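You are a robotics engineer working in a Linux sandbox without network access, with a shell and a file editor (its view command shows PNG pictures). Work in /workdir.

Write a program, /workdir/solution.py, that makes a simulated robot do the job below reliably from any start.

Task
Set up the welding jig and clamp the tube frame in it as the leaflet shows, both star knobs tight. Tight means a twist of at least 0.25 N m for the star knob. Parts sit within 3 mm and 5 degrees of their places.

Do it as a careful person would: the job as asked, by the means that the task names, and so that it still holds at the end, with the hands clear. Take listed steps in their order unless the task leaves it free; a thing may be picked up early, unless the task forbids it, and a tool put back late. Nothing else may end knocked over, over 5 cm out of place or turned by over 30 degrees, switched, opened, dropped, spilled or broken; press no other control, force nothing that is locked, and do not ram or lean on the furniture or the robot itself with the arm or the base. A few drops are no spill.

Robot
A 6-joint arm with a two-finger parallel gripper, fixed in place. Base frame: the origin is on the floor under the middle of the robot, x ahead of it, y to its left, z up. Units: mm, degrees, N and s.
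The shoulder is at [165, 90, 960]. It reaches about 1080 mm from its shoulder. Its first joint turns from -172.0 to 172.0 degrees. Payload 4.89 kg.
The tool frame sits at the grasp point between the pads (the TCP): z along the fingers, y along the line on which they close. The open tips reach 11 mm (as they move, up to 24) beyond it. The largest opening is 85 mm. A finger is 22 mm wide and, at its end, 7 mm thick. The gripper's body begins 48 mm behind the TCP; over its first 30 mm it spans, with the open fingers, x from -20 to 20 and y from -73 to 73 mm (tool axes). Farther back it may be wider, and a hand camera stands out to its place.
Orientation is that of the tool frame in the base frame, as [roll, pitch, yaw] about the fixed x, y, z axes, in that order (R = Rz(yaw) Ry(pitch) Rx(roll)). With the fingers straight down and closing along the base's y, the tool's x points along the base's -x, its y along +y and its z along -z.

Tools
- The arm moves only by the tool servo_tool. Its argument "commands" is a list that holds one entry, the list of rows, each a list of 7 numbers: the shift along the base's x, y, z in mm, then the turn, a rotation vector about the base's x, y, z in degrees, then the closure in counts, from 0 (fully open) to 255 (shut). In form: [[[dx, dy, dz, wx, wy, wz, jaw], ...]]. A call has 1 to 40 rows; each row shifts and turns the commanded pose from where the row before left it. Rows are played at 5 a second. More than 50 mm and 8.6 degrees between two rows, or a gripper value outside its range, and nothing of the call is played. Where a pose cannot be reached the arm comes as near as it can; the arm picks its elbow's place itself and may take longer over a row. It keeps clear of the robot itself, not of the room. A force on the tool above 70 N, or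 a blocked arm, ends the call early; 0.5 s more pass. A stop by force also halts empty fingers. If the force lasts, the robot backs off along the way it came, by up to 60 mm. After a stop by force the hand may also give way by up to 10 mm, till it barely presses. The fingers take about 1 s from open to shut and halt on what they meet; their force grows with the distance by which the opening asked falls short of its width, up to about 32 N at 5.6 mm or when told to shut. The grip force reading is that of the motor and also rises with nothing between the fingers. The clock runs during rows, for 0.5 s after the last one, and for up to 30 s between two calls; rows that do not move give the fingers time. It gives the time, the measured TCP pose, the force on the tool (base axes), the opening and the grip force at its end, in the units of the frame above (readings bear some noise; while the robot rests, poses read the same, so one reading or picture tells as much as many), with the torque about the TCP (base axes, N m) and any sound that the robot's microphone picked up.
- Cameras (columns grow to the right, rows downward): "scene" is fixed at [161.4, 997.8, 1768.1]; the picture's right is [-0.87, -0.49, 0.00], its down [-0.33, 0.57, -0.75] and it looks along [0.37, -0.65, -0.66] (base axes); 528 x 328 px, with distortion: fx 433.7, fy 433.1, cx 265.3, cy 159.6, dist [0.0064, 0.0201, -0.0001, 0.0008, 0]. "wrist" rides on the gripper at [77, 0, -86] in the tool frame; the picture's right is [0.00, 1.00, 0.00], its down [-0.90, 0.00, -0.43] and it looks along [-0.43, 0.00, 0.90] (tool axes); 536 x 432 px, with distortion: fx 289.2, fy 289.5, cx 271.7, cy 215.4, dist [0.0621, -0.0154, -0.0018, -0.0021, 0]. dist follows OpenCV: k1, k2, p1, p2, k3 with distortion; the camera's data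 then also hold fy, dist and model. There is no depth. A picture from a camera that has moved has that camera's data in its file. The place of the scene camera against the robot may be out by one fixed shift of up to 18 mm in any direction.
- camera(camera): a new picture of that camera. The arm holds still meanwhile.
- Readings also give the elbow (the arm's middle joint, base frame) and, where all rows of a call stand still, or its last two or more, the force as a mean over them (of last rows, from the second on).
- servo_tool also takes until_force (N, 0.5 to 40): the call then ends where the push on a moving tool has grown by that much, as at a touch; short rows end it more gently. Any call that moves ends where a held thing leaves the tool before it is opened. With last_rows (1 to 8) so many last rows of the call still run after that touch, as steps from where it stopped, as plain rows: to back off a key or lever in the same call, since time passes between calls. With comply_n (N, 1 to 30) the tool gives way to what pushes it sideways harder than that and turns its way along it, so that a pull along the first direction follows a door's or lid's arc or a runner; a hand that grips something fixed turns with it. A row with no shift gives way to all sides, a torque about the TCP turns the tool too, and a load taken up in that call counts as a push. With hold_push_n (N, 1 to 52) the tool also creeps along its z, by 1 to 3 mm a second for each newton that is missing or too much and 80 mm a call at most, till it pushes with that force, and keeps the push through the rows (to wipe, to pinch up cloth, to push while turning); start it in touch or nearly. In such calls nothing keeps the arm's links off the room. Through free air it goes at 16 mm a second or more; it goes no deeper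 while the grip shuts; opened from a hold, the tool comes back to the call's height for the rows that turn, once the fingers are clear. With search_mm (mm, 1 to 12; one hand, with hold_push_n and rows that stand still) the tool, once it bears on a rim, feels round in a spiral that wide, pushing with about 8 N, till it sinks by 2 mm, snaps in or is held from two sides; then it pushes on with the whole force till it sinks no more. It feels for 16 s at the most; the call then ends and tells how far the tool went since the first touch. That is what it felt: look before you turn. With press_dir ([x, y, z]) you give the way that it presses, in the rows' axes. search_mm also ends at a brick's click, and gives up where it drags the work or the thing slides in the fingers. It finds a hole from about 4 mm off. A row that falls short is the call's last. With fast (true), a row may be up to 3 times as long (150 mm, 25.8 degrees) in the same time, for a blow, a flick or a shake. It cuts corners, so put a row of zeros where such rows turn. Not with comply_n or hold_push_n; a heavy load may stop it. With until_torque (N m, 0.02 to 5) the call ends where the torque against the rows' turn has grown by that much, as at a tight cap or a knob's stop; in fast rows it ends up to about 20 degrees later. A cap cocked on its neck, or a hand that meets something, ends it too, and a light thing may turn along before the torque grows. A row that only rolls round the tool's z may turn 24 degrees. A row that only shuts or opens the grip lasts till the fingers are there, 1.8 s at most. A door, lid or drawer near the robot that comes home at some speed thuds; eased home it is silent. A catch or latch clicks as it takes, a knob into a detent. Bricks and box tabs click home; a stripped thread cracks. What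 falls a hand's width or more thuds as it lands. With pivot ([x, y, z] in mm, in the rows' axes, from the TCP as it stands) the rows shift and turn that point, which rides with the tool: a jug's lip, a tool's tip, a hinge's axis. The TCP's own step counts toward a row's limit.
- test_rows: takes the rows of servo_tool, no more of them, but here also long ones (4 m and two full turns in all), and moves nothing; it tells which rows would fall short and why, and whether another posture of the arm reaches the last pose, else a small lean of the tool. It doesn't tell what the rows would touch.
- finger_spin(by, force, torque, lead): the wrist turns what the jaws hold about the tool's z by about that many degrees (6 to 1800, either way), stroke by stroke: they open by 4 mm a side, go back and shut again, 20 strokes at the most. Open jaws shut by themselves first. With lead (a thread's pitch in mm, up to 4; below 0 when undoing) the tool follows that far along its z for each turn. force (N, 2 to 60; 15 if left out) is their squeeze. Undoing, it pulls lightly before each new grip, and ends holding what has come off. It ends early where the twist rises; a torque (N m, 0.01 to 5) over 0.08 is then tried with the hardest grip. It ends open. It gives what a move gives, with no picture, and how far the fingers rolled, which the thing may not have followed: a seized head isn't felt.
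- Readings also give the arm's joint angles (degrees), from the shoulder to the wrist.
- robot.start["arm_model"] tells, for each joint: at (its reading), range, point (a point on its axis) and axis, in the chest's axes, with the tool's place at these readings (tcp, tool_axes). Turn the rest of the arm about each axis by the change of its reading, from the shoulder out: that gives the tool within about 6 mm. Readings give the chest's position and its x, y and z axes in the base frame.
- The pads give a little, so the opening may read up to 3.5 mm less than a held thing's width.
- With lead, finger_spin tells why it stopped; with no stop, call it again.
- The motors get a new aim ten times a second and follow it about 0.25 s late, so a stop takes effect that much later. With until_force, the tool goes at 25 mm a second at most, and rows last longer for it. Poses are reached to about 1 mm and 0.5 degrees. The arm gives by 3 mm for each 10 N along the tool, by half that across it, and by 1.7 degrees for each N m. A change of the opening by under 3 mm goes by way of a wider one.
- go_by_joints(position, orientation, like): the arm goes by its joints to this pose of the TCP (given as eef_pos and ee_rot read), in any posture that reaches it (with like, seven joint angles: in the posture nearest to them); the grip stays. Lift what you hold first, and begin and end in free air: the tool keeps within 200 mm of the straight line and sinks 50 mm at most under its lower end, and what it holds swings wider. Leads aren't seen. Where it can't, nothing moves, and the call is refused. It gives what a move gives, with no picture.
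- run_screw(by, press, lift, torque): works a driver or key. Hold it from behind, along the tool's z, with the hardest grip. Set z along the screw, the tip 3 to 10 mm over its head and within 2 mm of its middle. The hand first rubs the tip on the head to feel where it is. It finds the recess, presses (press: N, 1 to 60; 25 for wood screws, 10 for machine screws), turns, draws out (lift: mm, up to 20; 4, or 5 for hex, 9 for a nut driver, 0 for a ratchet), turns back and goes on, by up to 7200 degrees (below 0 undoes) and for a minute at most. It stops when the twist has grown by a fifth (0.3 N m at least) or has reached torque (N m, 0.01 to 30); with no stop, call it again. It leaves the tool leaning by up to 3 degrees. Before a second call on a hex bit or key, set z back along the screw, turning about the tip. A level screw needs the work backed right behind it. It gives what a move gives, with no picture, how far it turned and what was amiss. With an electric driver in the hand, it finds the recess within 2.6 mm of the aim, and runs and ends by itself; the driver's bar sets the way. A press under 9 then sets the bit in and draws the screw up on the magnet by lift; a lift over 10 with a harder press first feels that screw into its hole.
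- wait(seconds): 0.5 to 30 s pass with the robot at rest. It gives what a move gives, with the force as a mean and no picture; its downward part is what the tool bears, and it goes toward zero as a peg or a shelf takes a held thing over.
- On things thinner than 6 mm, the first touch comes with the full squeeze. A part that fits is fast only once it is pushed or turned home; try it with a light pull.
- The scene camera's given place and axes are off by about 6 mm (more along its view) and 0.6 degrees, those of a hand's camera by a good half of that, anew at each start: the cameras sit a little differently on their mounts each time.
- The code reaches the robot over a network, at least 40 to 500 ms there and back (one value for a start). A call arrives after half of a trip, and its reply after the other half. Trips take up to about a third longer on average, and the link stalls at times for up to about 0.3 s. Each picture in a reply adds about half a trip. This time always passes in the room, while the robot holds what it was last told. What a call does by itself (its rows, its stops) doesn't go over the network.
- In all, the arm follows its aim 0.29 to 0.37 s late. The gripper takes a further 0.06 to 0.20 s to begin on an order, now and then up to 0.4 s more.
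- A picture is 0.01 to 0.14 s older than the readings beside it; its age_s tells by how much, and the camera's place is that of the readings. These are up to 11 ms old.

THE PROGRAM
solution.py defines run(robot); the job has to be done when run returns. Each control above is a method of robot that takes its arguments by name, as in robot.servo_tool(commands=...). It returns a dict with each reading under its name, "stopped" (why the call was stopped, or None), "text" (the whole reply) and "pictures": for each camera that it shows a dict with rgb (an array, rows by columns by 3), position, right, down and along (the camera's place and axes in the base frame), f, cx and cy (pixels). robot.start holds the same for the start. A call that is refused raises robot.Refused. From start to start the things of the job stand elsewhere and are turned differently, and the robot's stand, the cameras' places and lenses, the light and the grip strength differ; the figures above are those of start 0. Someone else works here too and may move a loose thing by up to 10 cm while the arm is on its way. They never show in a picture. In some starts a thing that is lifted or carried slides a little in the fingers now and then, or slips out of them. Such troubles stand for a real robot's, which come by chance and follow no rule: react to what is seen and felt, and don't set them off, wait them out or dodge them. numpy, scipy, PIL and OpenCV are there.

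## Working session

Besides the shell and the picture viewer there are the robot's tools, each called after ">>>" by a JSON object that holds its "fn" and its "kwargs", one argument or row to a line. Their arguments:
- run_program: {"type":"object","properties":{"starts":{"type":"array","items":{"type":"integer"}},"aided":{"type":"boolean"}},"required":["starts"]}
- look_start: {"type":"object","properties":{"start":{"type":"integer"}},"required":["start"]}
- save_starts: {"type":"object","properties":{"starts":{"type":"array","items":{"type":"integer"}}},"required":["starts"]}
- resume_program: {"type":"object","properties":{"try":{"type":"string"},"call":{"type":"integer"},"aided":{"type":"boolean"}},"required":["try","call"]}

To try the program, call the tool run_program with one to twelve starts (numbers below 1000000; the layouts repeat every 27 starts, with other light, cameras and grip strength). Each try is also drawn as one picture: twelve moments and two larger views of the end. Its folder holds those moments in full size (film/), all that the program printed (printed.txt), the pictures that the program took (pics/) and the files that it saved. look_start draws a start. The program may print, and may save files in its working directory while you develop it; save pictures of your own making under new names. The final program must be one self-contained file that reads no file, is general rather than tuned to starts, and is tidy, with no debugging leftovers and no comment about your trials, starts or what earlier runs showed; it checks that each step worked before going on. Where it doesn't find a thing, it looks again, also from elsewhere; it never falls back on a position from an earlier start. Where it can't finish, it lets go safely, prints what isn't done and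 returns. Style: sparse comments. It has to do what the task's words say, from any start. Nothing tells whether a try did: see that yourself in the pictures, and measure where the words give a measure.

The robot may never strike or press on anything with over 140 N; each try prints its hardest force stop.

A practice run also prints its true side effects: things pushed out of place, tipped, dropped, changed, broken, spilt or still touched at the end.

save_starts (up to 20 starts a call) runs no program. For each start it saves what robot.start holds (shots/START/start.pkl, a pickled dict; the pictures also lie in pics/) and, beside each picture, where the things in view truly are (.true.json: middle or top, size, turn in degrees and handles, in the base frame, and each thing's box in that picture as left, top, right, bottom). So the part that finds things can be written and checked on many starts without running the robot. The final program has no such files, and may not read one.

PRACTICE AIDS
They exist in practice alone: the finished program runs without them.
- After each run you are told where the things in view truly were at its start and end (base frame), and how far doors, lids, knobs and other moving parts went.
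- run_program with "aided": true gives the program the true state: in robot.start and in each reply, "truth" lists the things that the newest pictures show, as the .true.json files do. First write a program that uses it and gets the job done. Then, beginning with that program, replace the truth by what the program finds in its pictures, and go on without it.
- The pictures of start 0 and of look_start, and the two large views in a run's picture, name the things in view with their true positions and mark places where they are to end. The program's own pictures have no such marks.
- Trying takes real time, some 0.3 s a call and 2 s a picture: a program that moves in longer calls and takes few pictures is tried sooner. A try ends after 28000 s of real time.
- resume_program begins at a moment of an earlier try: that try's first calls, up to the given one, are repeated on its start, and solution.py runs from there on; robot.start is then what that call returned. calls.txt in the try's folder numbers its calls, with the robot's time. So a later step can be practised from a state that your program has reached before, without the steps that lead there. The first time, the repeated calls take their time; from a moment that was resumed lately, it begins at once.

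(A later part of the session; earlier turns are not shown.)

```bash
cd /workdir && cat src/d_find.py
```

```text
def chroma(rgb):
    smooth = cv2.GaussianBlur(rgb, (0, 0), 0.7) + 4.0
    return np.log(smooth[..., [0, 2]] / smooth[..., 1:2])


def wood_tone(view, guess=(0.24, -0.33), spread=0.2):
    """The bench top's chroma in this picture."""
    tones, tone = chroma(view.rgb)[view.clear > 0][::5], np.array(guess)
    for width in (spread, 0.08):
        near = np.abs(tones - tone).max(1) < width
        if near.sum() > 1500:
            tone = np.median(tones[near], 0)
    return tone


def stand_out(values, plain):
    """The values less those of the plain pixels round about."""
    values = (values - np.median(values[plain] if plain.any() else values)).astype(np.float32)
    plain = cv2.erode(plain.astype(np.float32), np.ones((5, 5)))
    filled = cv2.blur(values * plain, (61, 61)) / (cv2.blur(plain, (61, 61)) + 1e-3)
    around = cv2.medianBlur(np.clip(np.where(plain > 0, values, filled) * 80 + 128.5, 0, 255).astype(np.uint8), 81)
    return values - (around - 128.0) / 80


def colour_evidence(view, wood):
    """For each colour, a map that is positive where the picture has that colour."""
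    red, blue = np.moveaxis(chroma(view.rgb) - wood_tone(view, wood, 0.08), 2, 0)
    grey = (0.36 * blue - 0.24 * red) / 0.18
    maps = {"brass": np.minimum((-blue - 0.25) / 0.15, (0.5 - red) / 0.15),
            "red": (red - 0.45) / 0.25,
            "steel": np.minimum((grey - 0.3) / 0.2, (1.65 - grey) / 0.2),
            "blue": (grey - 1.6) / 0.3}
    brown = (grey < 0.45) & (maps["brass"] < 0) & (maps["red"] < 0)
    shade = np.log(cv2.GaussianBlur(view.rgb[..., 1], (0, 0), 0.7) + 4.0)
    rusty = stand_out(2.0 * (red + blue) - 0.8 * shade, brown & (view.clear > 0))
    maps["rust"] = np.where(brown | ((rusty > 1.0) & (grey < 0.9) & (red < 0.45)), (rusty - 0.25) / 0.15, -1)
    maps["brown"] = np.minimum(np.where(brown, 1.0, -1.0), (red + 0.06) / 0.04)
    maps["knob"] = np.maximum.reduce([maps["red"], maps["steel"], (rusty - 0.6) / 0.3])
    return {name: values.astype(np.float32) for name, values in maps.items()}


def twisted(pose, about, twist):
    """The pose shifted by twist[:3] and turned about a point by the rotation vector twist[3:] (degrees)."""
    spin = Rotation.from_rotvec(twist[3:], degrees=True).as_matrix()
    return Pose(about + spin @ (pose.p - about) + twist[:3], spin @ pose.R)


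def align(thing, views, freedoms, measure, reaches, stiffness=0.05, contour=Thing.outline, swell=False):
    """Moves the thing along these twists till its outline lies on the edges that measure() finds.

    With swell, the edges may all lie a little outside or inside the outline, as those of colour patches do.
    """
    freedoms, total = np.array(freedoms, float), np.zeros(len(freedoms) + 1)
    springs = np.r_[np.full(len(freedoms), stiffness), 4.0]
    for reach in reaches:
        slopes, offsets, weights = [], [], []
        for view in views:
            points, pixels, normals = contour(thing, view)
            offset, weight = measure(view, points, pixels, normals, reach)
            moves = freedoms[:, None, :3] + np.cross(np.radians(freedoms[:, None, 3:]), points - thing.centre)
            slopes.append(np.sum((view.project(points + 0.1 * moves) - pixels) * normals, 2).T * 10)
            offsets.append(offset)
            weights.append(weight)
        slopes, offsets, weights = np.vstack(slopes), np.concatenate(offsets), np.concatenate(weights)
        slopes, step = np.c_[slopes, np.full(len(slopes), float(swell))], np.zeros(len(total))
        for scale in (reach, reach / 2, reach / 4, reach / 4):
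            trust = weights / (1 + ((offsets - slopes @ step) / scale) ** 2)
            step = np.linalg.solve(slopes.T * trust @ slopes + np.diag(springs), slopes.T * trust @ offsets - springs * total)
        total[:-1] += step[:-1]
        thing.pose = twisted(thing.pose, thing.centre, step[:-1] @ freedoms)


def sharp_edges(view, points, pixels, normals, reach):
    offset, strength = view.edges(pixels, normals, reach)
    return offset, np.clip(strength / (0.1 * view.sample(view.rgb, pixels).mean(1) + 2) - 0.3, 0, 1)


def edge_scores(view, thing, twists, contour):
    """For each twist of the thing, how much of its contour then lies on edges of the picture (0 to 1)."""
    points, _, normals = contour(thing, view)
    spins = Rotation.from_rotvec(twists[:, 3:], degrees=True).as_matrix()
    pixels = view.project((points - thing.centre) @ spins.transpose(0, 2, 1) + (thing.centre + twists[:, None, :3]))
    across = sum(view.sample(slope, pixels) * normals[:, i, None] for i, slope in enumerate(view.slopes))
    seen = view.sees(pixels)
    return np.sum(np.tanh(np.linalg.norm(across, axis=2)) * seen, 1) / (seen.sum(1) + 10)


def resting_freedoms(thing):
    """The ways in which a thing that rests on a level surface can move and look different."""
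    round_from_above = not thing.kind.period and abs(thing.pose.R[2, 2]) > 0.98
    return np.eye(6)[[0, 1] if round_from_above else [0, 1, 5]]


class Finder:
    """Explains the coloured patches in a set of pictures by known shapes."""

    def __init__(self, bench, views, known=()):
        self.bench, self.views = bench, views
        self.maps = {view: bench.evidence(view) for view in views}
        self.known = bench.solids + bench.studs
        for thing in known:
            self.explain(thing)

    def explain(self, thing):
        """Blanks the evidence that a known thing accounts for. Other parts may lie on a long one."""
        self.known.append(thing)
        others = {"brass", "red", "steel"} - {thing.kind.colour} if thing.kind.long else ()
        for view in self.showing(thing):
            maps, covered = self.maps[view], cv2.dilate(view.draw(thing.blocks()), np.ones((5, 5))) > 0
            for colour, values in maps.items():
                if colour not in others:
                    values[covered] = 0
            maps["knob"][covered] = np.maximum(maps["red"][covered], 0)

    def showing(self, thing):
        return [view for view in self.views if view.frames(thing.pose(thing.kind.cloud[::23])).any()]

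    def visible(self, view, points):
        """Which of the points no known thing hides."""
        eye, middle = view.pose.p, points.mean(0)
        aside = np.linalg.norm(np.cross([thing.centre - eye for thing in self.known], unit(middle - eye)), axis=1)
        spread, hidden = np.linalg.norm(points - middle, axis=1).max(), np.zeros(len(points), bool)
        for thing, far in zip(self.known, aside):
            if far < thing.kind.radius + spread:
                hidden |= thing.hides(eye, points)
        return ~hidden

    def edges(self, view, points, pixels, normals, reach):
        offset, strength = view.edges(pixels, normals, reach)
        weight = np.clip(strength / (0.03 * view.sample(view.rgb, pixels).mean(1) + 1.5) - 0.5, 0, 1)
        return offset, weight * self.visible(view, points)

    def crispness(self, thing):
        """The share of the thing's visible contours that lies on edges of the pictures."""
        hits = count = 0.0
        for view in self.showing(thing):
            points, pixels, normals = thing.contours(view)
            offset, weight = self.edges(view, points, pixels, normals, 3.0)
            hits += weight @ np.exp(-0.5 * (offset / 1.2) ** 2)
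            count += np.sum(self.visible(view, points) & view.sees(pixels - 4 * normals) & view.sees(pixels + 4 * normals))
        return hits / (count + 10)

    def transitions(self, colour):
        def measure(view, points, pixels, normals, reach):
            steps = np.arange(-reach - 2.0, reach + 2.01, 0.5)
            values = view.sample(self.maps[view][colour], pixels[:, None] + normals[:, None] * steps[None, :, None])
            drop = -ndimage.gaussian_filter1d(values, 2.0, axis=1, order=1)
            best = 4 + np.argmax((drop * np.exp(-0.3 * (steps / reach) ** 2))[:, 4:-4], 1)
            rows = np.arange(len(pixels))
            inner, outer = values[rows, best - 4], values[rows, best + 4]
            window = np.maximum(drop[rows[:, None], best[:, None] + np.arange(-3, 4)], 1e-6) ** 2
            offset = steps[best] + 0.5 * (window @ np.arange(-3, 4)) / window.sum(1)
            return offset, np.clip(np.minimum(inner, -outer) * 2, 0, 1) * self.visible(view, points)
        return measure

    def judge(self, thing):
        """How well the outline fits (0 to 1), how much of it the best view shows, and the area it explains."""
        good = counted = shown = gain = 0.0
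        for view in self.showing(thing):
            values = self.maps[view][thing.kind.colour]
            points, pixels, normals = thing.outline(view)
            size = np.sort(thing.kind.high - thing.kind.low)[1] * view.focal[0] / np.linalg.norm(thing.centre - view.pose.p)
            margin = np.clip(size / 9, 2.0, 4.0)
            inner, outer = view.sample(values, pixels - 0.9 * margin * normals), view.sample(values, pixels + 1.2 * margin * normals)
            known = (np.abs(inner) > 0.01) & (np.abs(outer) > 0.01) & self.visible(view, points)
            crisp = sharp_edges(view, points, pixels, normals, 2.0)[1] > 0.2 if thing.kind is BARREL else True
            good += np.sum(known & (inner > 0) & (outer < 0) & crisp)
            counted += known.sum()
            shown = max(shown, known.mean())
            core = thing.pose(thing.kind.core)
            gain += np.mean(view.sample(values, view.project(core)) * self.visible(view, core)) * view.draw(thing.blocks()).sum()
        return good / max(counted, 1) * (0.7 if thing.kind is KNOB and not self.cap_agrees(thing) else 1), shown, gain

    def cap_agrees(self, knob):
        """Whether the knob's red cap shows just where this pose has it facing a camera."""
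        votes = 0.0
        for view in self.showing(knob):
            facing = unit(view.pose.p - knob.centre) @ knob.pose.R[:, 2]
            end = knob.pose([[0, 0, KNOB.height * (facing > 0)]])
            votes += facing * view.sample(self.maps[view]["red"], view.project(end))[0] * (abs(facing) > 0.35)
        return votes >= 0

    def guess(self, view, pixel, kind, rest, floor, sunk):
        """The pose of this kind, in this rest on this level, that best covers the patch round the pixel."""
        points = kind.core @ rest.T
        lift = floor - sunk - (kind.corners @ rest[2]).min()
        span = kind.high - kind.low
        long_side = np.argmax(span) if kind.period else 2
        along = np.linspace(-0.45, 0.45, int(span[long_side] / 7) + 2)
        spine = (kind.middle + np.outer(along, span * np.eye(3)[long_side])) @ rest.T
        period = kind.period if rest[2, 2] > 0.98 else 360.0 if kind.period or rest[2, 2] > -0.98 else 0.0
        yaws = np.arange(0, max(period, 1), 4.0 if span.max() > 100 else 15.0)
        spins = Rotation.from_rotvec(np.outer(yaws, UP), degrees=True).as_matrix()
        hits = view.on_level(np.tile(pixel, (len(spine), 1)), lift + spine[:, 2])
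        origins = hits[None] - np.einsum("yij,sj->ysi", spins, spine)
        above = points[:, 2] + lift >= floor
        clouds = (origins[:, :, None] + np.einsum("yij,pj->ypi", spins, points)[:, None]).reshape(-1, len(points), 3)
        cover = lambda v, which: v.sample(self.maps[v][kind.colour], v.project(clouds[which])) * above
        leaders = np.argsort(-cover(view, slice(None)).sum(1))[:120]
        votes = np.hstack([cover(v, leaders) for v in self.views if v is view or v.frames(clouds[leaders[0]]).any()])
        best = np.argmax(votes.sum(1))
        yaw, place = np.unravel_index(leaders[best], origins.shape[:2])
        return Thing(kind, Pose(origins[yaw, place], spins[yaw] @ rest), votes[best].sum() / (np.abs(votes[best]).sum() + 1))

    def fit(self, thing, reaches=(10, 6, 4, 2.5)):
        """Fits the thing to the colour patches; returns how much it is worth as an explanation of them."""
        views = self.showing(thing)
        if views:
            freedoms = np.eye(6) if thing.askew and len(views) > 1 else resting_freedoms(thing)
            align(thing, views, freedoms, self.transitions(thing.kind.colour), reaches, swell=True)
        thing.quality, shown, gain = self.judge(thing)
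        sound = thing.quality > 0.6 and shown > 0.4 and thing.bottom > self.bench.table - 3
        return gain * thing.quality ** 2 if sound else 0.0

    def snap(self, thing, reaches=(4, 3, 2)):
        """A copy of the thing that is fitted to the edges; its quality tells how well."""
        trial, views = Thing(thing.kind, thing.pose, askew=thing.askew), self.showing(thing)
        if views:
            freedoms = np.eye(6) if thing.askew and len(views) > 1 else resting_freedoms(thing)
            align(trial, views, freedoms, self.edges, reaches, 0.2, Thing.contours)
            trial.quality = self.crispness(trial)
        return trial

    def seek(self, thing):
        """The resting pose near this one in which the thing's contours best follow the edges."""
        twists = np.pad(box(*[np.arange(-7.5, 8, 1.5)] * 2, (0,)), ((0, 0), (0, 3)))
        lying = abs(thing.pose.R[2, 2]) < 0.9 and thing.kind.height < 30
        yaws = (0,) if thing.kind.long else range(0, 360, 20) if lying else range(0, 60, 15) if thing.kind is KNOB else (0,)
        options = []
        for yaw in yaws:
            turned = Thing(thing.kind, twisted(thing.pose, thing.centre, yaw * np.eye(6)[5]))
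            scores = sum((edge_scores(view, turned, twists, Thing.contours) for view in self.showing(thing)), np.zeros(len(twists)))
            options.append((scores.max(), turned.pose.moved(twists[np.argmax(scores), :3])))
        return self.snap(Thing(thing.kind, max(options, key=lambda option: option[0])[1]))

    def guesses(self, view, pixel, kind, thorough):
        """Poses in which this kind may be resting at the pixel."""
        floors = self.bench.floors(view, pixel, [thing for thing in self.known if thorough and thing.kind.colour and thing.kind.long])
        rests = kind.rests if thorough else kind.rests[:2 if kind in (STOP, LOCATOR) else 1]
        ways = list(itertools.product(rests, floors, [0.0]))
        if kind in (STOP, LOCATOR):
            ways += [(kind.rests[0], floor, SHANK) for floor in self.bench.floors(view, pixel)[1:]]
        for rest, floor, sunk in ways:
            thing = self.guess(view, pixel, kind, rest, floor, sunk)
            if thing.quality > 0.15 and self.bench.bears(thing, floor):
                if kind.period == 360 or abs(rest[2, 2]) < 0.5 and kind in ONE_WAY_UP:
                    yield Thing(kind, twisted(thing.pose, thing.centre, 180.0 * np.eye(6)[5]))
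                yield thing

    def identify(self, view, pixel, radius, kinds, lost):
        """The thing that best explains the patch of this radius (mm) round the pixel, or None."""
        guesses = []
        for kind in kinds:
            sides = np.sort(kind.high - kind.low)
            if 0.22 * sides[0] < radius < 1.2 * sides[1] and view.sample(self.maps[view][kind.colour], [pixel])[0] > 0:
                guesses += self.guesses(view, pixel, kind, kind in lost)
        fits = [Thing(guess.kind, guess.pose) for guess in guesses]
        worths = [self.fit(thing) * (1.0 if thing.upright or thing.kind.long else 0.85) for thing in fits]
        best = fits[np.argmax(worths)] if max(worths, default=0) > 0 else None
        if best and best.quality > 0.9 and best.bottom < self.bench.table + 2 and best.kind is not BARREL:
            return best
        options = [self.seek(guess) for guess in guesses if guess.kind in lost]
        options += [self.snap(thing) for thing in fits if thing.kind in lost or thing is best]
        for thing in sorted((thing for thing in fits if thing.kind in lost), key=lambda thing: -self.judge(thing)[2])[:4]:
            trial = Thing(thing.kind, thing.pose, askew=True)
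            self.fit(trial, (14, 10, 10, 6, 4, 2.5))
            options.append(self.snap(trial, (6, 6, 4, 3, 2)))
        for thing in sorted((thing for thing in options if thing.kind in lost), key=lambda thing: -thing.quality)[:3]:
            options.append(self.snap(Thing(thing.kind, thing.pose, askew=True), (6, 6, 4, 3, 2)))
        ranked = [(self.merit(thing), thing) for thing in options if thing.quality > 0.45]
        merit, thing = max(ranked, key=lambda option: option[0], default=(0, None))
        return thing if merit > 0 else best if best and best.quality > 0.85 else None

    def merit(self, thing):
        """How much a thing that was fitted to the edges is worth as an explanation of the pictures."""
        agreement, shown, gain = self.judge(thing)
        sound = agreement > 0.3 and shown > 0.25 and thing.bottom > self.bench.table - 3
        return np.sqrt(max(gain, 0) * agreement) * (thing.quality - 0.06 * thing.askew) ** 3 * sound

    def patches(self, colours):
        """(radius in mm, view, pixel, colour) of the middles of all patches, the well seen ones first."""
        found = []
        for view, colour in itertools.product(self.views, colours):
            mask = cv2.morphologyEx((self.maps[view][colour] > 0).astype(np.uint8), cv2.MORPH_CLOSE, np.ones((3, 3)))
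            depth = cv2.distanceTransform(np.pad(mask, 1), cv2.DIST_L2, 5)[1:-1, 1:-1]
            peaks = np.argwhere((depth == ndimage.maximum_filter(depth, 15)) & (depth > 2.4))
            taken = []
            for row, column in peaks:
                if all(np.hypot(row - r, column - c) > 12 for r, c in taken):
                    taken.append((row, column))
                    pixel = np.array([column, row], float)
                    distance = np.linalg.norm(view.on_level([pixel], self.bench.table + 15)[0] - view.pose.p)
                    found.append((depth[row, column] * distance / view.focal[0], distance, view, pixel, colour))
        return sorted(found, key=lambda patch: -patch[0] / patch[1])

    def ring_score(self, view, centres):
        """How clearly each centre is a dark bore in a lighter brown ring."""
        shade = np.log(view.rgb.mean(2) + 4.0)
        around = view.project(centres[:, None] + ring(9.0, 0, 12))
        inside = view.sample(shade, view.project(centres[:, None] + ring(3.5, 0, 6))).mean(1)
        brown = np.mean(view.sample(self.maps[view]["brown"], around) > 0, 1) > 0.7
        seen = np.all(view.sees(around), 1)
        return np.where(brown & seen, view.sample(shade, around).min(1) - inside, 0)

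    def standing_barrels(self, patches):
        """Barrels on end differ little from the wood, so they are known by their bore."""
        barrels = []
        for _, _, view, pixel, colour in patches:
            for floor in self.bench.floors(view, pixel) if colour == "rust" else ():
                centres = view.on_level([pixel], floor + 22) + box(*[np.arange(-12, 12.1, 1.5)] * 2, (0,))
                score = self.ring_score(view, centres)
                barrel = Thing(BARREL, Pose(centres[np.argmax(score)] - 22 * UP), 1.0)
                if score.max() > 0.3 and self.bench.bears(barrel, floor):
                    top = barrel.pose(22 * UP) + box(*[np.arange(-3, 3.1, 1.5)] * 2, (0,))
                    scores = {v: self.ring_score(v, top).max() for v in self.showing(barrel)}
                    if max(scores.values(), default=0) > 0.6:
                        views = [v for v in scores if scores[v] > 0.3]
                        align(barrel, views, resting_freedoms(barrel), sharp_edges, (3, 2), contour=Thing.rims)
                        barrels.append(barrel)
                        self.explain(barrel)
        return barrels

    def confirm(self, thing, least):
        """Refits a thing that was seen before; False if the pictures show that it is no longer there."""
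        if thing.kind is BARREL and thing.upright:
            top = thing.pose(22 * UP) + box(*[np.arange(-4, 4.1, 1.0)] * 2, (0,))
            views = [v for v in self.views if self.visible(v, thing.pose(ring(14, 22))).all()
                     and np.all(v.sample(self.maps[v]["brown"], v.project(thing.pose(ring(14, 22)))) != 0)]
            good = [v for v in views if self.ring_score(v, top).max() > 0.25]
            if good:
                thing.pose = Pose(top[np.argmax(self.ring_score(good[-1], top))] - 22 * UP)
                align(thing, good, resting_freedoms(thing), sharp_edges, (3, 2), contour=Thing.rims)
            return bool(good) or not views
        trial = Thing(thing.kind, thing.pose, askew=thing.askew)
        if self.judge(trial)[1] < 0.5:
            return True
        fitted = self.fit(trial, (5, 3, 2)) > 0
        if trial.quality < 0.9:
            snapped = self.snap(thing)
            if snapped.quality > least - 0.12 and self.judge(snapped)[2] > 0:
                thing.pose = snapped.pose if snapped.quality > 0.5 else thing.pose
                return True
        if fitted and self.judge(trial)[1] > 0.8:
            thing.pose = trial.pose
        return trial.quality > least

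    def find(self, kinds, lost=()):
        """Things of these kinds that the pictures show. Lost ones may have come to rest in any way."""
        patches = self.patches({kind.colour for kind in kinds} - {"knob"})
        things = self.standing_barrels(patches) if BARREL in kinds else []
        for radius, _, view, pixel, colour in sorted(patches, key=lambda patch: patch[4] == "rust"):
            if view.sample(self.maps[view][colour], [pixel])[0] > 0 and (BARREL in lost or colour != "rust"):
                thing = self.identify(view, pixel, radius, [k for k in kinds if k.colour == colour or k is KNOB], lost)
                if thing:
                    things.append(thing)
                    self.explain(thing)
        return things
```

```bash
cd /workdir && cat src/e_bench.py src/o_survey.py src/m_arm.py
```

```text
class Bench:
    """What is known of the work place: the fixed things, the loose parts and the parts already mounted."""

    def __init__(self, jig, wood):
        self.jig, self.wood = jig, wood
        self.table = jig.p[2] - PLATE_HEIGHT
        self.plate = Thing(PLATE, jig)
        self.studs = [Thing(STUD, jig @ Pose(hole_at(name))) for name in STUDS]
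        self.solids = [self.plate]
        self.rack = self.leaflet = None
        self.loose, self.mounted, self.unknown = [], [], []

    def markings(self, view):
        """Masks of the pixels that look at the plate's holes and at its labels."""
        back = self.jig.inverse()
        eye, rays = back(view.pose.p), view.sight @ back.R.T
        x, y = (eye[i] - eye[2] * rays[..., i] / np.minimum(rays[..., 2], -1e-3) for i in (0, 1))
        off_row, off_column = np.abs(wrap(x, PITCH)), np.abs(wrap(y, PITCH))
        labels = (x < 14 - PLATE_HALF[0]) & (off_column < 7) | (y > PLATE_HALF[1] - 14) & (off_row < 7)
        return np.hypot(off_row, off_column) < HOLE_RADIUS + 3, labels

    def evidence(self, view):
        """For each colour, a map from -1 (surely not such a part) to 1, with 0 where the picture can't tell."""
        maps = colour_evidence(view, self.wood)
        colour = cv2.GaussianBlur(view.rgb, (0, 0), 0.8) + 4.0
        shade, warmth = np.log(colour.mean(2)), np.log(colour[..., 0] / colour[..., 2])
        plate = view.cover([self.plate])
        on_plate = cv2.dilate(plate, np.ones((3, 3))) > 0
        if on_plate.any():
            holes, labels = self.markings(view)
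            parts = view.draw([block for thing in self.mounted if thing.kind.long for block in thing.blocks()])
            bare = (plate * view.clear > parts) & ~holes & (maps["steel"] > 0)
            warmer = warmth - np.median(warmth[bare] if bare.any() else warmth)
            brighter = (stand_out(shade, bare) - 0.25) / 0.15
            steel = np.maximum.reduce([brighter * ~labels, (warmer - 0.035) / 0.02 * ~holes, -0.5 * ~holes])
            knob = np.maximum(np.minimum((warmer - 0.07) / 0.04, maps["knob"]), -0.5) * ~holes
            maps["rust"][on_plate] = -np.maximum.reduce([maps[name] for name in ("steel", "red", "brass", "blue")])[on_plate]
            maps["steel"][on_plate] = np.minimum(maps["steel"], steel)[on_plate]
            maps["knob"][on_plate] = np.maximum(maps["red"], knob)[on_plate]
            maps["brass"] += cv2.erode(plate, np.ones((5, 5)))
        rack = view.cover([self.rack]) if self.rack else np.zeros(0)
        if rack.any():
            edged = cv2.dilate(rack, np.ones((5, 5))) > 0
            maps["rust"][edged] = -1
            maps["steel"][edged] = np.minimum(maps["steel"], np.maximum((shade - np.median(shade[edged]) - 0.33) / 0.15, -0.5))[edged]
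            maps["brass"] += 2 * cv2.erode(rack, np.ones((5, 5)))
        unclear = (view.cover([Thing(BENCH_TOP, self.jig)]) == 0) | (view.sight[..., 2] > -0.5)
        for name in ("steel", "knob", "blue", "rust"):
            maps[name][unclear] = 0
        unknown = view.draw([stud.blocks()[0] for stud in self.studs if view.frames(stud.cloud()).any()])
        unknown = cv2.dilate(unknown | view.cover([self.leaflet]), np.ones((7, 7))) | (1 - view.clear)
        return {name: np.clip(values, -1, 1) * (1 - unknown) for name, values in maps.items()}

    def floors(self, view, pixel, supports=()):
        """Heights on which a thing seen at this pixel may rest, the bench top first."""
        tops = [thing.top for thing in self.solids + list(supports) if thing.covers(view.on_level([pixel], thing.top + 10)[0], 15)]
        return [self.table] + [top for i, top in enumerate(tops) if all(abs(top - other) > 2 for other in tops[:i])]

    def bears(self, thing, floor):
        """Whether something can hold this thing up at that level."""
        if all(floor != level for level in [self.table] + [solid.top for solid in self.solids]):
            return True
        for solid in self.solids:
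            if solid.covers(thing.centre, 0 if floor > self.table else -26):
                return floor == solid.top
        return floor == self.table and Thing(BENCH_TOP, self.jig).covers(thing.centre)

    def observe(self, views, focus=None, thorough=True):
        """Brings the list of loose parts up to date with these pictures; returns the parts that are new."""
        finder = Finder(self, views, self.mounted)
        distance = lambda thing: min(np.linalg.norm(thing.centre - view.pose.p) for view in views)
        for thing in sorted(self.loose, key=distance):
            if distance(thing) > 360 and thing is not focus or finder.confirm(thing, 0.6 if thing is focus else 0.4):
                finder.explain(thing)
            else:
                self.loose.remove(thing)
        found = finder.find(KINDS, [kind for kind in KINDS if thorough and self.lacks(kind)])
        for thing in sorted(found, key=lambda thing: -thing.quality):
            if self.lacks(thing.kind) or thing.quality > 0.85 and distance(thing) < 360:
                self.loose.append(thing)
        return [thing for thing in found if thing in self.loose]

    def lacks(self, kind):
        return sum(thing.kind is kind for thing in self.loose + self.mounted) < len(PLACES[kind])

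    def things(self):
        return self.solids + self.studs + [self.leaflet] + self.mounted + self.loose + self.unknown

    def find_leaflet(self, view):
        """Places the leaflet by its lower edge and sides, where bright paper meets the bench top."""
        steel = np.clip(colour_evidence(view, self.wood)["steel"], -1, 1)
        shade = view.rgb.mean(2)
        paper = np.where(shade > 0.9 * np.median(shade[(steel < 0) & (view.clear > 0)]), steel, np.minimum(steel, 0))
        paper = cv2.GaussianBlur(paper * view.clear, (0, 0), 1.0)
        slope = turn(Y, 31) @ UP
        foot = np.outer(np.linspace(-205, 205, 24), Y)
        inner = np.vstack([foot + 6 * slope] + [np.outer(np.linspace(10, 70, 6), slope) + s * 209 * Y for s in (-1, 1)])
        outer = np.vstack([foot - 6 * X] + [np.outer(np.linspace(10, 70, 6), slope) + s * 223 * Y for s in (-1, 1)])
        best, places = None, box(np.arange(140, 400, 4.0), np.arange(-240, 240, 6.0), (-PLATE_HEIGHT,))
        for yaw in np.arange(-35, 35.1, 1.5):
            score = sum(sign * view.sample(paper, view.project(self.jig(places[:, None] + points @ turn(UP, yaw).T))).mean(1)
                        for sign, points in ((0.5, inner), (-0.5, outer)))
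            if best is None or score.max() > best.quality:
                best = Thing(LEAFLET, self.jig @ Pose(places[np.argmax(score)], turn(UP, yaw)), score.max())
        return best


PLATE_LEVEL = 772.0
# Spots on the plate, with the camera's turn, pitch and distance, from which the plate and the camera are measured.
MEASURING_VIEWS = ((60, -110, -150, 10, 220), (0, -110, -80, 45, 235), (-70, 0, -10, 5, 200), (0, 110, 60, 45, 235),
                   (60, 110, 130, 10, 220), (60, 0, -10, 50, 380))
SURVEY_SPOTS = ((150, 0), (130, 260), (130, 500), (-90, 480), (-90, 240), (-130, 0), (-100, -240), (-100, -480),
                (130, -500), (130, -260))


def sight_plate(arm):
    """The plate's rough pose, and a picture that shows all of it."""
    for azimuth in (0, 40, -40, 20, -20, 60, -60):
        arm.go(Pose(arm.base * [1, 1, 0] + 600 * level(azimuth) + (PLATE_LEVEL + 380) * UP, tool_axes(azimuth)))
        found = find_plate(arm.look(), PLATE_LEVEL)
        for _ in range(3):
            pose = found and camera_pose(found[0].p, 370, heading(found[0].R[:, 0]), 8)
            if not pose or not arm.reaches(pose):
                break
            arm.go(pose)
            view = arm.look()
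            found = find_plate(view, found[0].p[2])
            if found and found[2]:
                return found[0], view
    raise Trouble("the jig's plate is nowhere to be seen")


def measure_jig(arm):
    """The plate's exact pose. The same pictures tell how the camera sits on the hand."""
    for _ in range(2):
        jig, view = sight_plate(arm)
        views = [view]
        for x, y, yaw, pitch, distance in MEASURING_VIEWS:
            arm.go(camera_pose(jig([x, y, 0]), distance, arm.facing(jig.p) + yaw, pitch))
            views.append(arm.look())
        jig, mount, counts, misfit = calibrate(views, jig, arm.mount)
        if sum(counts) > 60 and misfit < 0.5:
            arm.mount = mount
            arm.rebase(views[-1].tool.p - arm.pose.p)
            return jig
    raise Trouble("the plate's holes could not be measured")


def survey_pose(arm, jig, target, distance, swing, steepest):
    """A pose, well short of the leaflet, from which the camera sees this spot of the bench."""
    yaw = heading(jig.R[:, 0])
    yaw += wrap(arm.facing(target) - yaw) / 2
    for share, pitch in itertools.product((1, 0.5), range(steepest, 57, 6)):
        pose = camera_pose(target, distance, yaw + share * swing, pitch)
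        if arm.reaches(pose) and jig.inverse()(pose.p)[0] < 150:
            return pose
    return None


def survey(arm, jig, go, spots, distance, swing=0.0, steepest=8):
    """Pictures of these spots of the bench top, which are given in the jig's frame."""
    views = []
    for x, y in spots:
        pose = survey_pose(arm, jig, jig([x, y, -PLATE_HEIGHT]), distance, swing, steepest)
        if pose:
            go(pose)
            views.append(arm.look())
    return views


def explore(arm):
    """Measures the jig and maps what stands and lies round it."""
    jig = measure_jig(arm)
    arm.go(Pose(jig([50, 0, 270]), tool_axes(heading(jig.R[:, 0]), 30)))
    ahead = arm.look()
    views = survey(arm, jig, arm.go, SURVEY_SPOTS, 390)
    bench = Bench(jig, np.median([wood_tone(view) for view in views], 0))
    bench.leaflet = bench.find_leaflet(ahead)
    for rack in Finder(bench, views).find([RACK])[:1]:
        bench.rack = rack
        bench.solids.append(rack)
    bench.observe(views, thorough=False)
    return bench

class Arm:
    """Moves the tool, keeps track of its pose and takes pictures."""

    ROLL_LIMIT = 168.0

    def __init__(self, robot):
        self.robot = robot
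        self.mount = np.zeros(6)
        self.bias = np.zeros(3)
        self.jaw = 0.0
        self.note(robot.start)
        self.aim = self.pose
        model = robot.start["arm_model"]
        base, shoulder, _, elbow, wrist1, wrist2, wrist3 = np.array(model["point"], float)
        side, along = np.array(model["axis"][1], float), np.array(model["tool_axes"][2], float)
        span = lambda v: np.linalg.norm(v - side * (v @ side))
        self.base = base + robot.start["chest position"]
        self.links = span(elbow - shoulder), span(wrist1 - elbow)
        self.side_offset = (wrist2 - base) @ side
        self.hand_length = (model["tcp"] - wrist2) @ along
        self.wrist_length = np.linalg.norm(wrist3 - wrist2 - along * ((wrist3 - wrist2) @ along))

    def note(self, reply):
        self.reply = reply
        self.pose = Pose(np.array(reply["eef_pos"], float) + self.bias,
                         Rotation.from_euler("xyz", reply["ee_rot"], degrees=True).as_matrix())
        self.opening = float(reply["opening"])
        return reply

    def call(self, control, **arguments):
        try:
            return getattr(self.robot, control)(**arguments)
        except self.robot.Refused as refusal:
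            raise Trouble(f"the robot refused a call: {refusal}") from refusal

    def wait(self, seconds):
        self.note(self.call("wait", seconds=seconds))

    def rebase(self, shift):
        """Makes the pose readings agree with the camera's."""
        self.bias = self.bias + shift
        self.pose, self.aim = self.pose.moved(shift), self.aim.moved(shift)

    def wrist(self, p, along):
        """For a tool at p pointing along: the fifth joint's axis, the wrist's place from the shoulder, the side axis."""
        centre = p - self.hand_length * along - self.base
        radius = max(np.hypot(*centre[:2]), self.side_offset + 1)
        side = level(heading(centre) - np.degrees(np.arcsin(self.side_offset / radius)) + 90)
        axis = unit(cross(along, side))
        return axis, centre - self.wrist_length * axis - self.side_offset * side, side

    def roll(self, pose):
        """The last joint's angle at this pose."""
        axis = self.wrist(pose.p, pose.R[:, 2])[0]
        return np.degrees(np.arctan2(axis @ pose.R[:, 1], -axis @ pose.R[:, 0]))

    def stretch(self, pose):
        """The share of its full length to which the arm is stretched at this pose."""
        return np.linalg.norm(self.wrist(pose.p, pose.R[:, 2])[1]) / sum(self.links)

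    def reaches(self, pose, limit=0.99):
        _, wrist, side = self.wrist(pose.p, pose.R[:, 2])
        outward = cross(side, UP) @ wrist
        return (self.stretch(pose) < limit and outward > 220 and abs(side @ pose.R[:, 2]) < 0.85
                and abs(self.roll(pose)) < self.ROLL_LIMIT)

    def path(self, start, goal, step=45.0, swing=8.0):
        """Poses from start to goal: straight in space, with the last joint turning evenly within its range."""
        rolls = self.roll(start), self.roll(goal)

        def at(t):
            p = start.p + t * (goal.p - start.p)
            along = unit((1 - t) * start.R[:, 2] + t * goal.R[:, 2])
            x = turn(along, rolls[0] + t * (rolls[1] - rolls[0])) @ -self.wrist(p, along)[0]
            return Pose(p, np.c_[x, cross(along, x), along])

        probes = [at(t) for t in np.linspace(0, 1, 9)]
        angle = 8 * max(np.linalg.norm(turn_between(a.R, b.R)) for a, b in zip(probes, probes[1:]))
        count = int(max(np.linalg.norm(goal.p - start.p) / step, angle / swing)) + 1
        return [at((i + 1) / count) for i in range(count)]

    def play(self, poses, rest=0, **options):
        """Runs through these poses; returns why the arm stopped early, or None."""
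        poses = list(poses) + [poses[-1]] * rest
        for first in range(0, len(poses), 40):
            chunk = poses[first:first + 40]
            rows = [np.r_[b.p - a.p, turn_between(a.R, b.R), self.jaw].tolist()
                    for a, b in zip([self.aim] + chunk, chunk)]
            reply = self.note(self.call("servo_tool", commands=[rows], **options))
            if not reply["stopped"] and not options and np.linalg.norm(self.pose.p - chunk[-1].p) > 3:
                self.wait(1.0)
            if reply["stopped"] or np.linalg.norm(self.pose.p - chunk[-1].p) > 6:
                self.aim = self.pose
                return reply["stopped"] or "fell short"
            half_turn = Rotation.from_rotvec(turn_between(chunk[-1].R, self.pose.R) / 2, degrees=True)
            self.aim = Pose((chunk[-1].p + self.pose.p) / 2, half_turn.as_matrix() @ chunk[-1].R)
        return None

    def route(self, goals, step=45.0):
        poses = [self.aim]
        for goal in goals:
            poses += self.path(poses[-1], goal, step)
        return poses[1:]

    def move(self, *goals, step=45.0, **options):
        return self.play(self.route(goals, step), **options)

    def go(self, *goals, step=45.0):
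        """A move through free air, which has to arrive."""
        why = self.move(*goals, step=step)
        if why == "fell short":
            why = self.move(goals[-1], step=step)
        if why:
            raise Trouble(f"the arm stopped on its way: {why}")

    def settle(self, goal, within=0.3):
        """Corrects the small error that a move leaves."""
        for _ in range(4):
            error = goal.p - self.pose.p
            if np.hypot(*error[:2]) < within and abs(error[2]) < 2 and np.linalg.norm(turn_between(goal.R, self.pose.R)) < 0.3:
                break
            self.aim = self.pose
            self.move(goal, rest=1)
        self.aim = self.pose

    def set_opening(self, width):
        self.jaw = float(np.clip((85.2 - width) / 0.337, 0, 255))

    def fingers(self, width):
        """Opens or shuts the fingers with the arm at rest."""
        self.set_opening(width)
        self.note(self.call("servo_tool", commands=[[[0.0] * 6 + [self.jaw]] * 2]))

    def spin(self, degrees, **options):
        """Turns what the fingers hold along a thread; returns why that ended early, or None."""
        self.note(self.call("finger_spin", by=degrees, lead=float(np.sign(degrees)) * THREAD_PITCH, **options))
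        self.aim = self.pose
        return self.reply["stopped"]

    def look(self):
        picture = self.call("camera", camera="wrist")["pictures"]["wrist"]
        return View(picture, self.mount, self.opening)

    def facing(self, point):
        return heading(np.asarray(point) - self.base)


def camera_pose(target, distance, yaw, pitch):
    """Tool pose that puts target a little above the picture's middle, seen at pitch degrees from straight down."""
    axes = tool_axes(yaw, pitch + 10 - CAMERA_LEAN)
    sight = level(yaw) * np.sin(np.radians(pitch)) - UP * np.cos(np.radians(pitch))
    return Pose(target - distance * sight - axes @ CAMERA_AT, axes)
```

```bash
cd /workdir && cat src/n_plan.py
```

```text
# For each kind: the width between the pads, the height of the gripped spot, and how far the tips pass that spot.
HOLDS = {STOP: (24.8, 38, 12), LOCATOR: (11.4, 56.5, 9.5), BARREL: (23, 15, 7), WASHER: (24, 6, 4.5), KNOB: (37, 20, 9),
         CLAMP: (25, 7, 5.5), LONG_TUBE: (25, 14, 10), SHORT_TUBE: (25, 14, 10)}
HAND_BACK = [box((20, 105), (-30, 30), (-140, -68)), lathe((46, -78), (46, -190)), lathe((75, -190), (75, -310))]


@dataclass
class Grip:
    """A way to hold a part: the tool's pose in the part's frame, the part's axis that is pinched, and a cost."""
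    tool: Pose
    across: np.ndarray
    width: float
    cost: float


def side_grips(kind, rough, shift, flip):
    """Grips on the part's sides, as it is mounted."""
    width, height, depth = HOLDS[kind]
    height, tip = 44 if kind is LOCATOR and rough else height, tip_reach(width)
    tips = box((-11, 11), (-width / 2 - 7, width / 2 + 7), (tip,))
    contact = box(shift + np.arange(-10, 11, 4) if kind.long else (0,), (0,), np.arange(kind.height, 2 * height - kind.height, -0.5))
    widest = (60 if kind.long else 180) if rough else 0 if kind is KNOB else 30
    for lean, side in itertools.product(np.arange(-widest, widest + 1, 7.5), (0, -8, 8, -16, 16) if kind.long and rough else (0,)):
        axes = tool_axes(flip, lean) @ turn(X, side)
        deepest = Pose(np.array([shift, 0, height]) - axes[:, 2] * (tip - depth), axes)
        least = max(deepest(tips)[:, 2].min() - 0.9, -9) / axes[2, 2] if abs(lean) < 63 else 0
        for less in max(least, 0) + np.arange(0, depth, 2.5):
            tool = deepest.moved(-less * axes[:, 2])
            x, _, z = tool.inverse()(contact).T
            overlap = np.sum((np.abs(x) < 9.5) & (z < tip - 2)) / 2
            if overlap >= 3.5:
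                yield Grip(tool, Y, width, abs(shift) / (12 if kind.long else 8) + less / 3 + abs(side) / 2 + 3 / overlap)


def end_grips(kind, shift, flip):
    """Grips on the top and the underside of a part that lies on its side."""
    for lean, past, roll in itertools.product(np.arange(-45, 46, 15) if kind.long else (0,),
                                              (7, 3, -1, -4) if kind.height < 30 else (7, 3), (90, -90)):
        axes = turn(X, roll) @ tool_axes(flip, lean)
        tool = Pose(kind.middle + shift * X - axes[:, 2] * (tip_reach(kind.height) - past), axes)
        yield Grip(tool, UP, kind.height, 3 + kind.height / 15 + abs(shift) / 12 - past / 5)


@functools.cache
def grips(kind, rough):
    """Ways to hold this kind. Rough ones only serve to bring it nearer or to stand it up."""
    shifts = np.arange(-1, 1.1, 1 / 3) * kind.high[0] * (0.7 if rough else 0.2) if kind.long else (0, -4, 4, -7, 7)
    ways = []
    for shift, flip in itertools.product(shifts, (0, 180) if kind.period == 360 else (0,)):
        ways += itertools.chain(side_grips(kind, rough, shift, flip), end_grips(kind, shift, flip) if rough else ())
    return ways


def tilts(ways, poses):
    """For each grip and each pose of the part, the fingers' angle from straight down; 180 where a pad would be under it."""
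    ups = np.array([pose.R[2] for pose in poses]).T
    slant = np.abs([grip.across for grip in ways] @ ups)
    angles = np.degrees(np.arccos(np.clip([-grip.tool.R[:, 2] for grip in ways] @ ups, -1, 1)))
    return np.where(slant < slant.min(1, keepdims=True) + 0.1, angles, 180.0)


@functools.cache
def symmetries(kind, step=15):
    """Motions of the part that leave its shape in place."""
    spins = [turn(UP, yaw) for yaw in np.arange(0, 360, kind.period or step)]
    flips = [np.eye(3)] if kind in ONE_WAY_UP else [np.eye(3), turn(Y, 180)]
    return [Pose(kind.middle - flip @ spin @ kind.middle, flip @ spin) for flip in flips for spin in spins]


@functools.cache
def hand(opening):
    return Kind("hand", None, hand_blocks(opening) + HAND_BACK, spacing=100.0)


@dataclass
class Plan:
    """Where the tool takes a part and where it leaves it."""
    grip: Grip
    pick: Pose
    put: Pose
    open_to_pick: float
    open_to_leave: float
    cost: float


class Planner:
    """Chooses grips and ways that keep the hand clear of everything else."""

    def __init__(self, arm, bench):
        self.arm, self.bench = arm, bench
        self.failed = []
        side = [box(np.arange(-300, 561, 30), (y,), np.arange(0, 300, 30)) for y in (-730, 730)]
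        self.walls = bench.jig(np.vstack(side + [box((560,), np.arange(-720, 721, 30), np.arange(0, 500, 30))]))

    def obstacles(self, near, without=None):
        points = np.vstack([thing.cloud() for thing in self.bench.things() if thing is not without] + [self.walls])
        offset = points - near
        reach = np.where(offset[:, 2] < -40, 0, 150 + 1.5 * np.maximum(offset[:, 2], 0))
        return points[np.hypot(offset[:, 0], offset[:, 1]) < reach]

    def standoff(self, tool, back=75.0):
        """The pose from which the tool comes in along its fingers."""
        return tool.moved(-back * tool.R[:, 2])

    def stance(self, tool, width, points, play):
        """(cost, opening) of the hand at this pose, or None. play lists how much wider the fingers may open."""
        shut = Thing(hand(width), tool)
        if shut.bottom < self.bench.table + 0.6 or not self.arm.reaches(tool) or not self.arm.reaches(self.standoff(tool)):
            return None
        tight = shut.gap(points)
        if tight < 0.8 or any(np.linalg.norm(tool.p - bad.p) < 3 and np.abs(tool.R - bad.R).max() < 0.2 for bad in self.failed):
            return None
        options = []
        for i, wider in enumerate(play):
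            opened = Thing(hand(width + wider), tool)
            room = min(tight, opened.gap(points))
            if room > 0.8 and opened.bottom > self.bench.table + 0.3:
                options.append((i + max(5 - room, 0) ** 2 / 3 + max(10 - room, 0) / 10, width + wider))
            if room > tight - 1:
                break
        if not options:
            return None
        cost, opening = min(options)
        return cost + max(self.arm.stretch(tool) - 0.96, 0) * 70, opening

    def best_stance(self, grip, poses, angles, points, play):
        """(cost, opening, tool pose) of the best way to have this grip on the part in one of these poses, or None."""
        tools = [(pose @ grip.tool, angle) for pose, angle in zip(poses, angles) if angle < 63]
        options = [(angle / 15 + (self.arm.roll(tool) / 130) ** 2, tool) for tool, angle in tools]
        best = None
        for cost, tool in sorted(options, key=lambda option: option[0]):
            if best and best[0] < cost + 0.3:
                break
            stance = self.stance(tool, grip.width, points, play)
            if stance and (best is None or cost + stance[0] < best[0]):
                best = cost + stance[0], stance[1], tool
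        return best

    def plan(self, thing, goal, rough=False, limit=np.inf, ignore=None):
        """The best way to bring this thing to the goal pose in one grip, or None."""
        kind, ways = thing.kind, grips(thing.kind, rough)
        spins = symmetries(STOP if kind is KNOB else kind)
        starts = [thing.pose @ s for s in (spins if rough else symmetries(kind))]
        ends = [goal @ s for s in spins]
        here, there = self.obstacles(thing.centre, ignore or thing), self.obstacles(goal.p, ignore or thing)
        first, last = tilts(ways, starts), tilts(ways, ends)
        least = [grip.cost for grip in ways] + (first.min(1) + last.min(1)) / 15
        least[np.maximum(first.min(1), last.min(1)) > 63] = np.inf
        best = None
        for i in np.argsort(least, kind="stable"):
            if least[i] >= (best.cost - 1.0 if best else limit):
                break
            pick = self.best_stance(ways[i], starts, first[i], here, (14, 10, 7))
            put = pick and self.best_stance(ways[i], ends, last[i], there, (8, 5))
            if put and (best is None or ways[i].cost + pick[0] + put[0] < best.cost):
                best = Plan(ways[i], pick[2], put[2], pick[1], put[1], ways[i].cost + pick[0] + put[0])
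        return best

    def correction(self, thing, goal):
        """A plan for the small move from where the thing is to this pose, or None."""
        plan = self.plan(thing, thing.pose)
        if plan:
            plan.put = goal @ thing.pose.inverse() @ plan.pick
        return plan

    def free_places(self, thing, rest, count):
        """Poses of the thing on the bench top in this rest, within easy reach and away from all else."""
        bench, kind = self.bench, thing.kind
        others = cKDTree(np.vstack([other.cloud()[:, :2] for other in bench.things() if other is not thing]))
        spots = bench.jig(box(np.arange(-130, 151, 20), np.arange(-560, 561, 20), (-PLATE_HEIGHT,)))
        spots = spots[[not any(solid.covers(spot) for solid in bench.solids) for spot in spots]]
        away = np.linalg.norm((spots - self.arm.base)[:, :2], axis=1)
        detour = np.linalg.norm(spots - thing.centre, axis=1)
        options = []
        for yaw in np.arange(0, 360, 30) if kind.long or abs(rest[2, 2]) < 0.9 else (0,):
            axes = turn(UP, yaw) @ rest
            points = spots[:, None] + (kind.core[:30] - kind.middle) @ axes.T
            room = others.query(points[..., :2], distance_upper_bound=200)[0].min(1)
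            room[bench.jig.inverse()(points)[..., 0].min(1) < WORK_AREA[0][0] + 35] = 0
            score = np.minimum(room, 70) - np.abs(away - 630) / 6 - detour / 40
            for _ in range(count):
                i = np.argmax(score)
                origin = spots[i] - axes @ kind.middle * [1, 1, 0] - UP * (kind.corners @ axes[2]).min()
                options += [(score[i], Pose(origin, axes))] * int(room[i] > 25)
                score[np.linalg.norm(spots - spots[i], axis=1) < 90] = -np.inf
        return [pose for _, pose in sorted(options, key=lambda option: -option[0])]

    def cheapest(self, thing, places, limit=16):
        """Which of these places the thing is most easily brought to, or None."""
        best = None
        for place in places:
            plan = self.plan(thing, place, True, limit - 1)
            if plan and (best is None or plan.cost < limit):
                best, limit = place, min(plan.cost, limit)
        return best

    def stopover(self, thing, goal=None):
        """Where to put a thing so that it gets a step nearer to standing upright within reach of the goal, or None."""
        kind, table = thing.kind, self.bench.table
        usable = lambda place, end, rough, limit: self.plan(Thing(kind, place), end, rough, limit, ignore=thing)
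        stood_up = lambda place: Pose(np.r_[Thing(kind, place).centre[:2], table])
        upright = (place for place in self.free_places(thing, kind.rests[0], 4)[:12] if not goal or usable(place, goal, False, 6))
        tipping = (place.moved(5 * UP) for angle in (35, -35) if kind.height < 26 and not thing.upright
                   for place in self.free_places(thing, turn(X, angle), 1))
        lying = (place for place in self.free_places(thing, kind.rests[1], 2)
                 if not kind.long and usable(place, stood_up(place), True, 14))
        return self.cheapest(thing, upright) or self.cheapest(thing, tipping) or self.cheapest(thing, lying)

    def parking(self, held, width):
        """A plan that leaves the load, as it is held now, on a free part of the bench top; or None."""
        grip = Grip(held.pose.inverse(), held.pose.R[1], width, 0.0)
        thing = Thing(held.kind, self.arm.pose @ held.pose)
        for rest in held.kind.rests:
            for place in self.free_places(thing, rest, 3):
                ends = [place @ s for s in symmetries(held.kind)]
                put = self.best_stance(grip, ends, tilts([grip], ends)[0], self.obstacles(place.p), (8, 5))
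                if put:
                    return Plan(grip, self.arm.pose, put[2], width, put[1], put[0])
        return None

    def raised(self, tool, held):
        """This pose lifted till hand and load pass over the parts, and drawn in where that is out of reach."""
        points = np.vstack([hand(30).corners] + (held.blocks() if held else []))
        tallest = max(thing.top for thing in self.bench.things() if thing is not self.bench.leaflet)
        tool = tool.moved(UP * max(tallest + 18 - tool(points)[:, 2].min(), 0))
        for _ in range(12):
            if not self.arm.reaches(tool):
                tool = tool.moved(-10 * level(self.arm.facing(tool.p)))
        return tool

    def way(self, goal, held=None):
        """Poses that lead to goal over the parts and past the leaflet. held is the load in the tool's frame."""
        start, end = self.raised(self.arm.aim, held), self.raised(goal, held)
        tall = np.vstack([self.bench.leaflet.cloud(), self.walls])
        detours = [[]]
        for pull in (60, 130, 200):
            back = -pull * self.bench.jig.R[:, 0]
            first, last = start.moved(back), end.moved(back)
            detours += [[first], [last], [first, last]]

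        def room(goals):
            poses = self.arm.route(goals)
            if not all(self.arm.reaches(pose, 0.998) for pose in poses):
                return -1.0
            return min(min(Thing(hand(85), pose).gap(tall, 25), Thing(held.kind, pose @ held.pose).gap(tall, 25) if held else 25)
                       for pose in poses)

        options = [[start] + detour + [end, goal] for detour in detours]
        enough = min(room([start]), 25.0) - 1
        return next((goals for goals in options if room(goals) > enough), None) or max(options, key=room)
```

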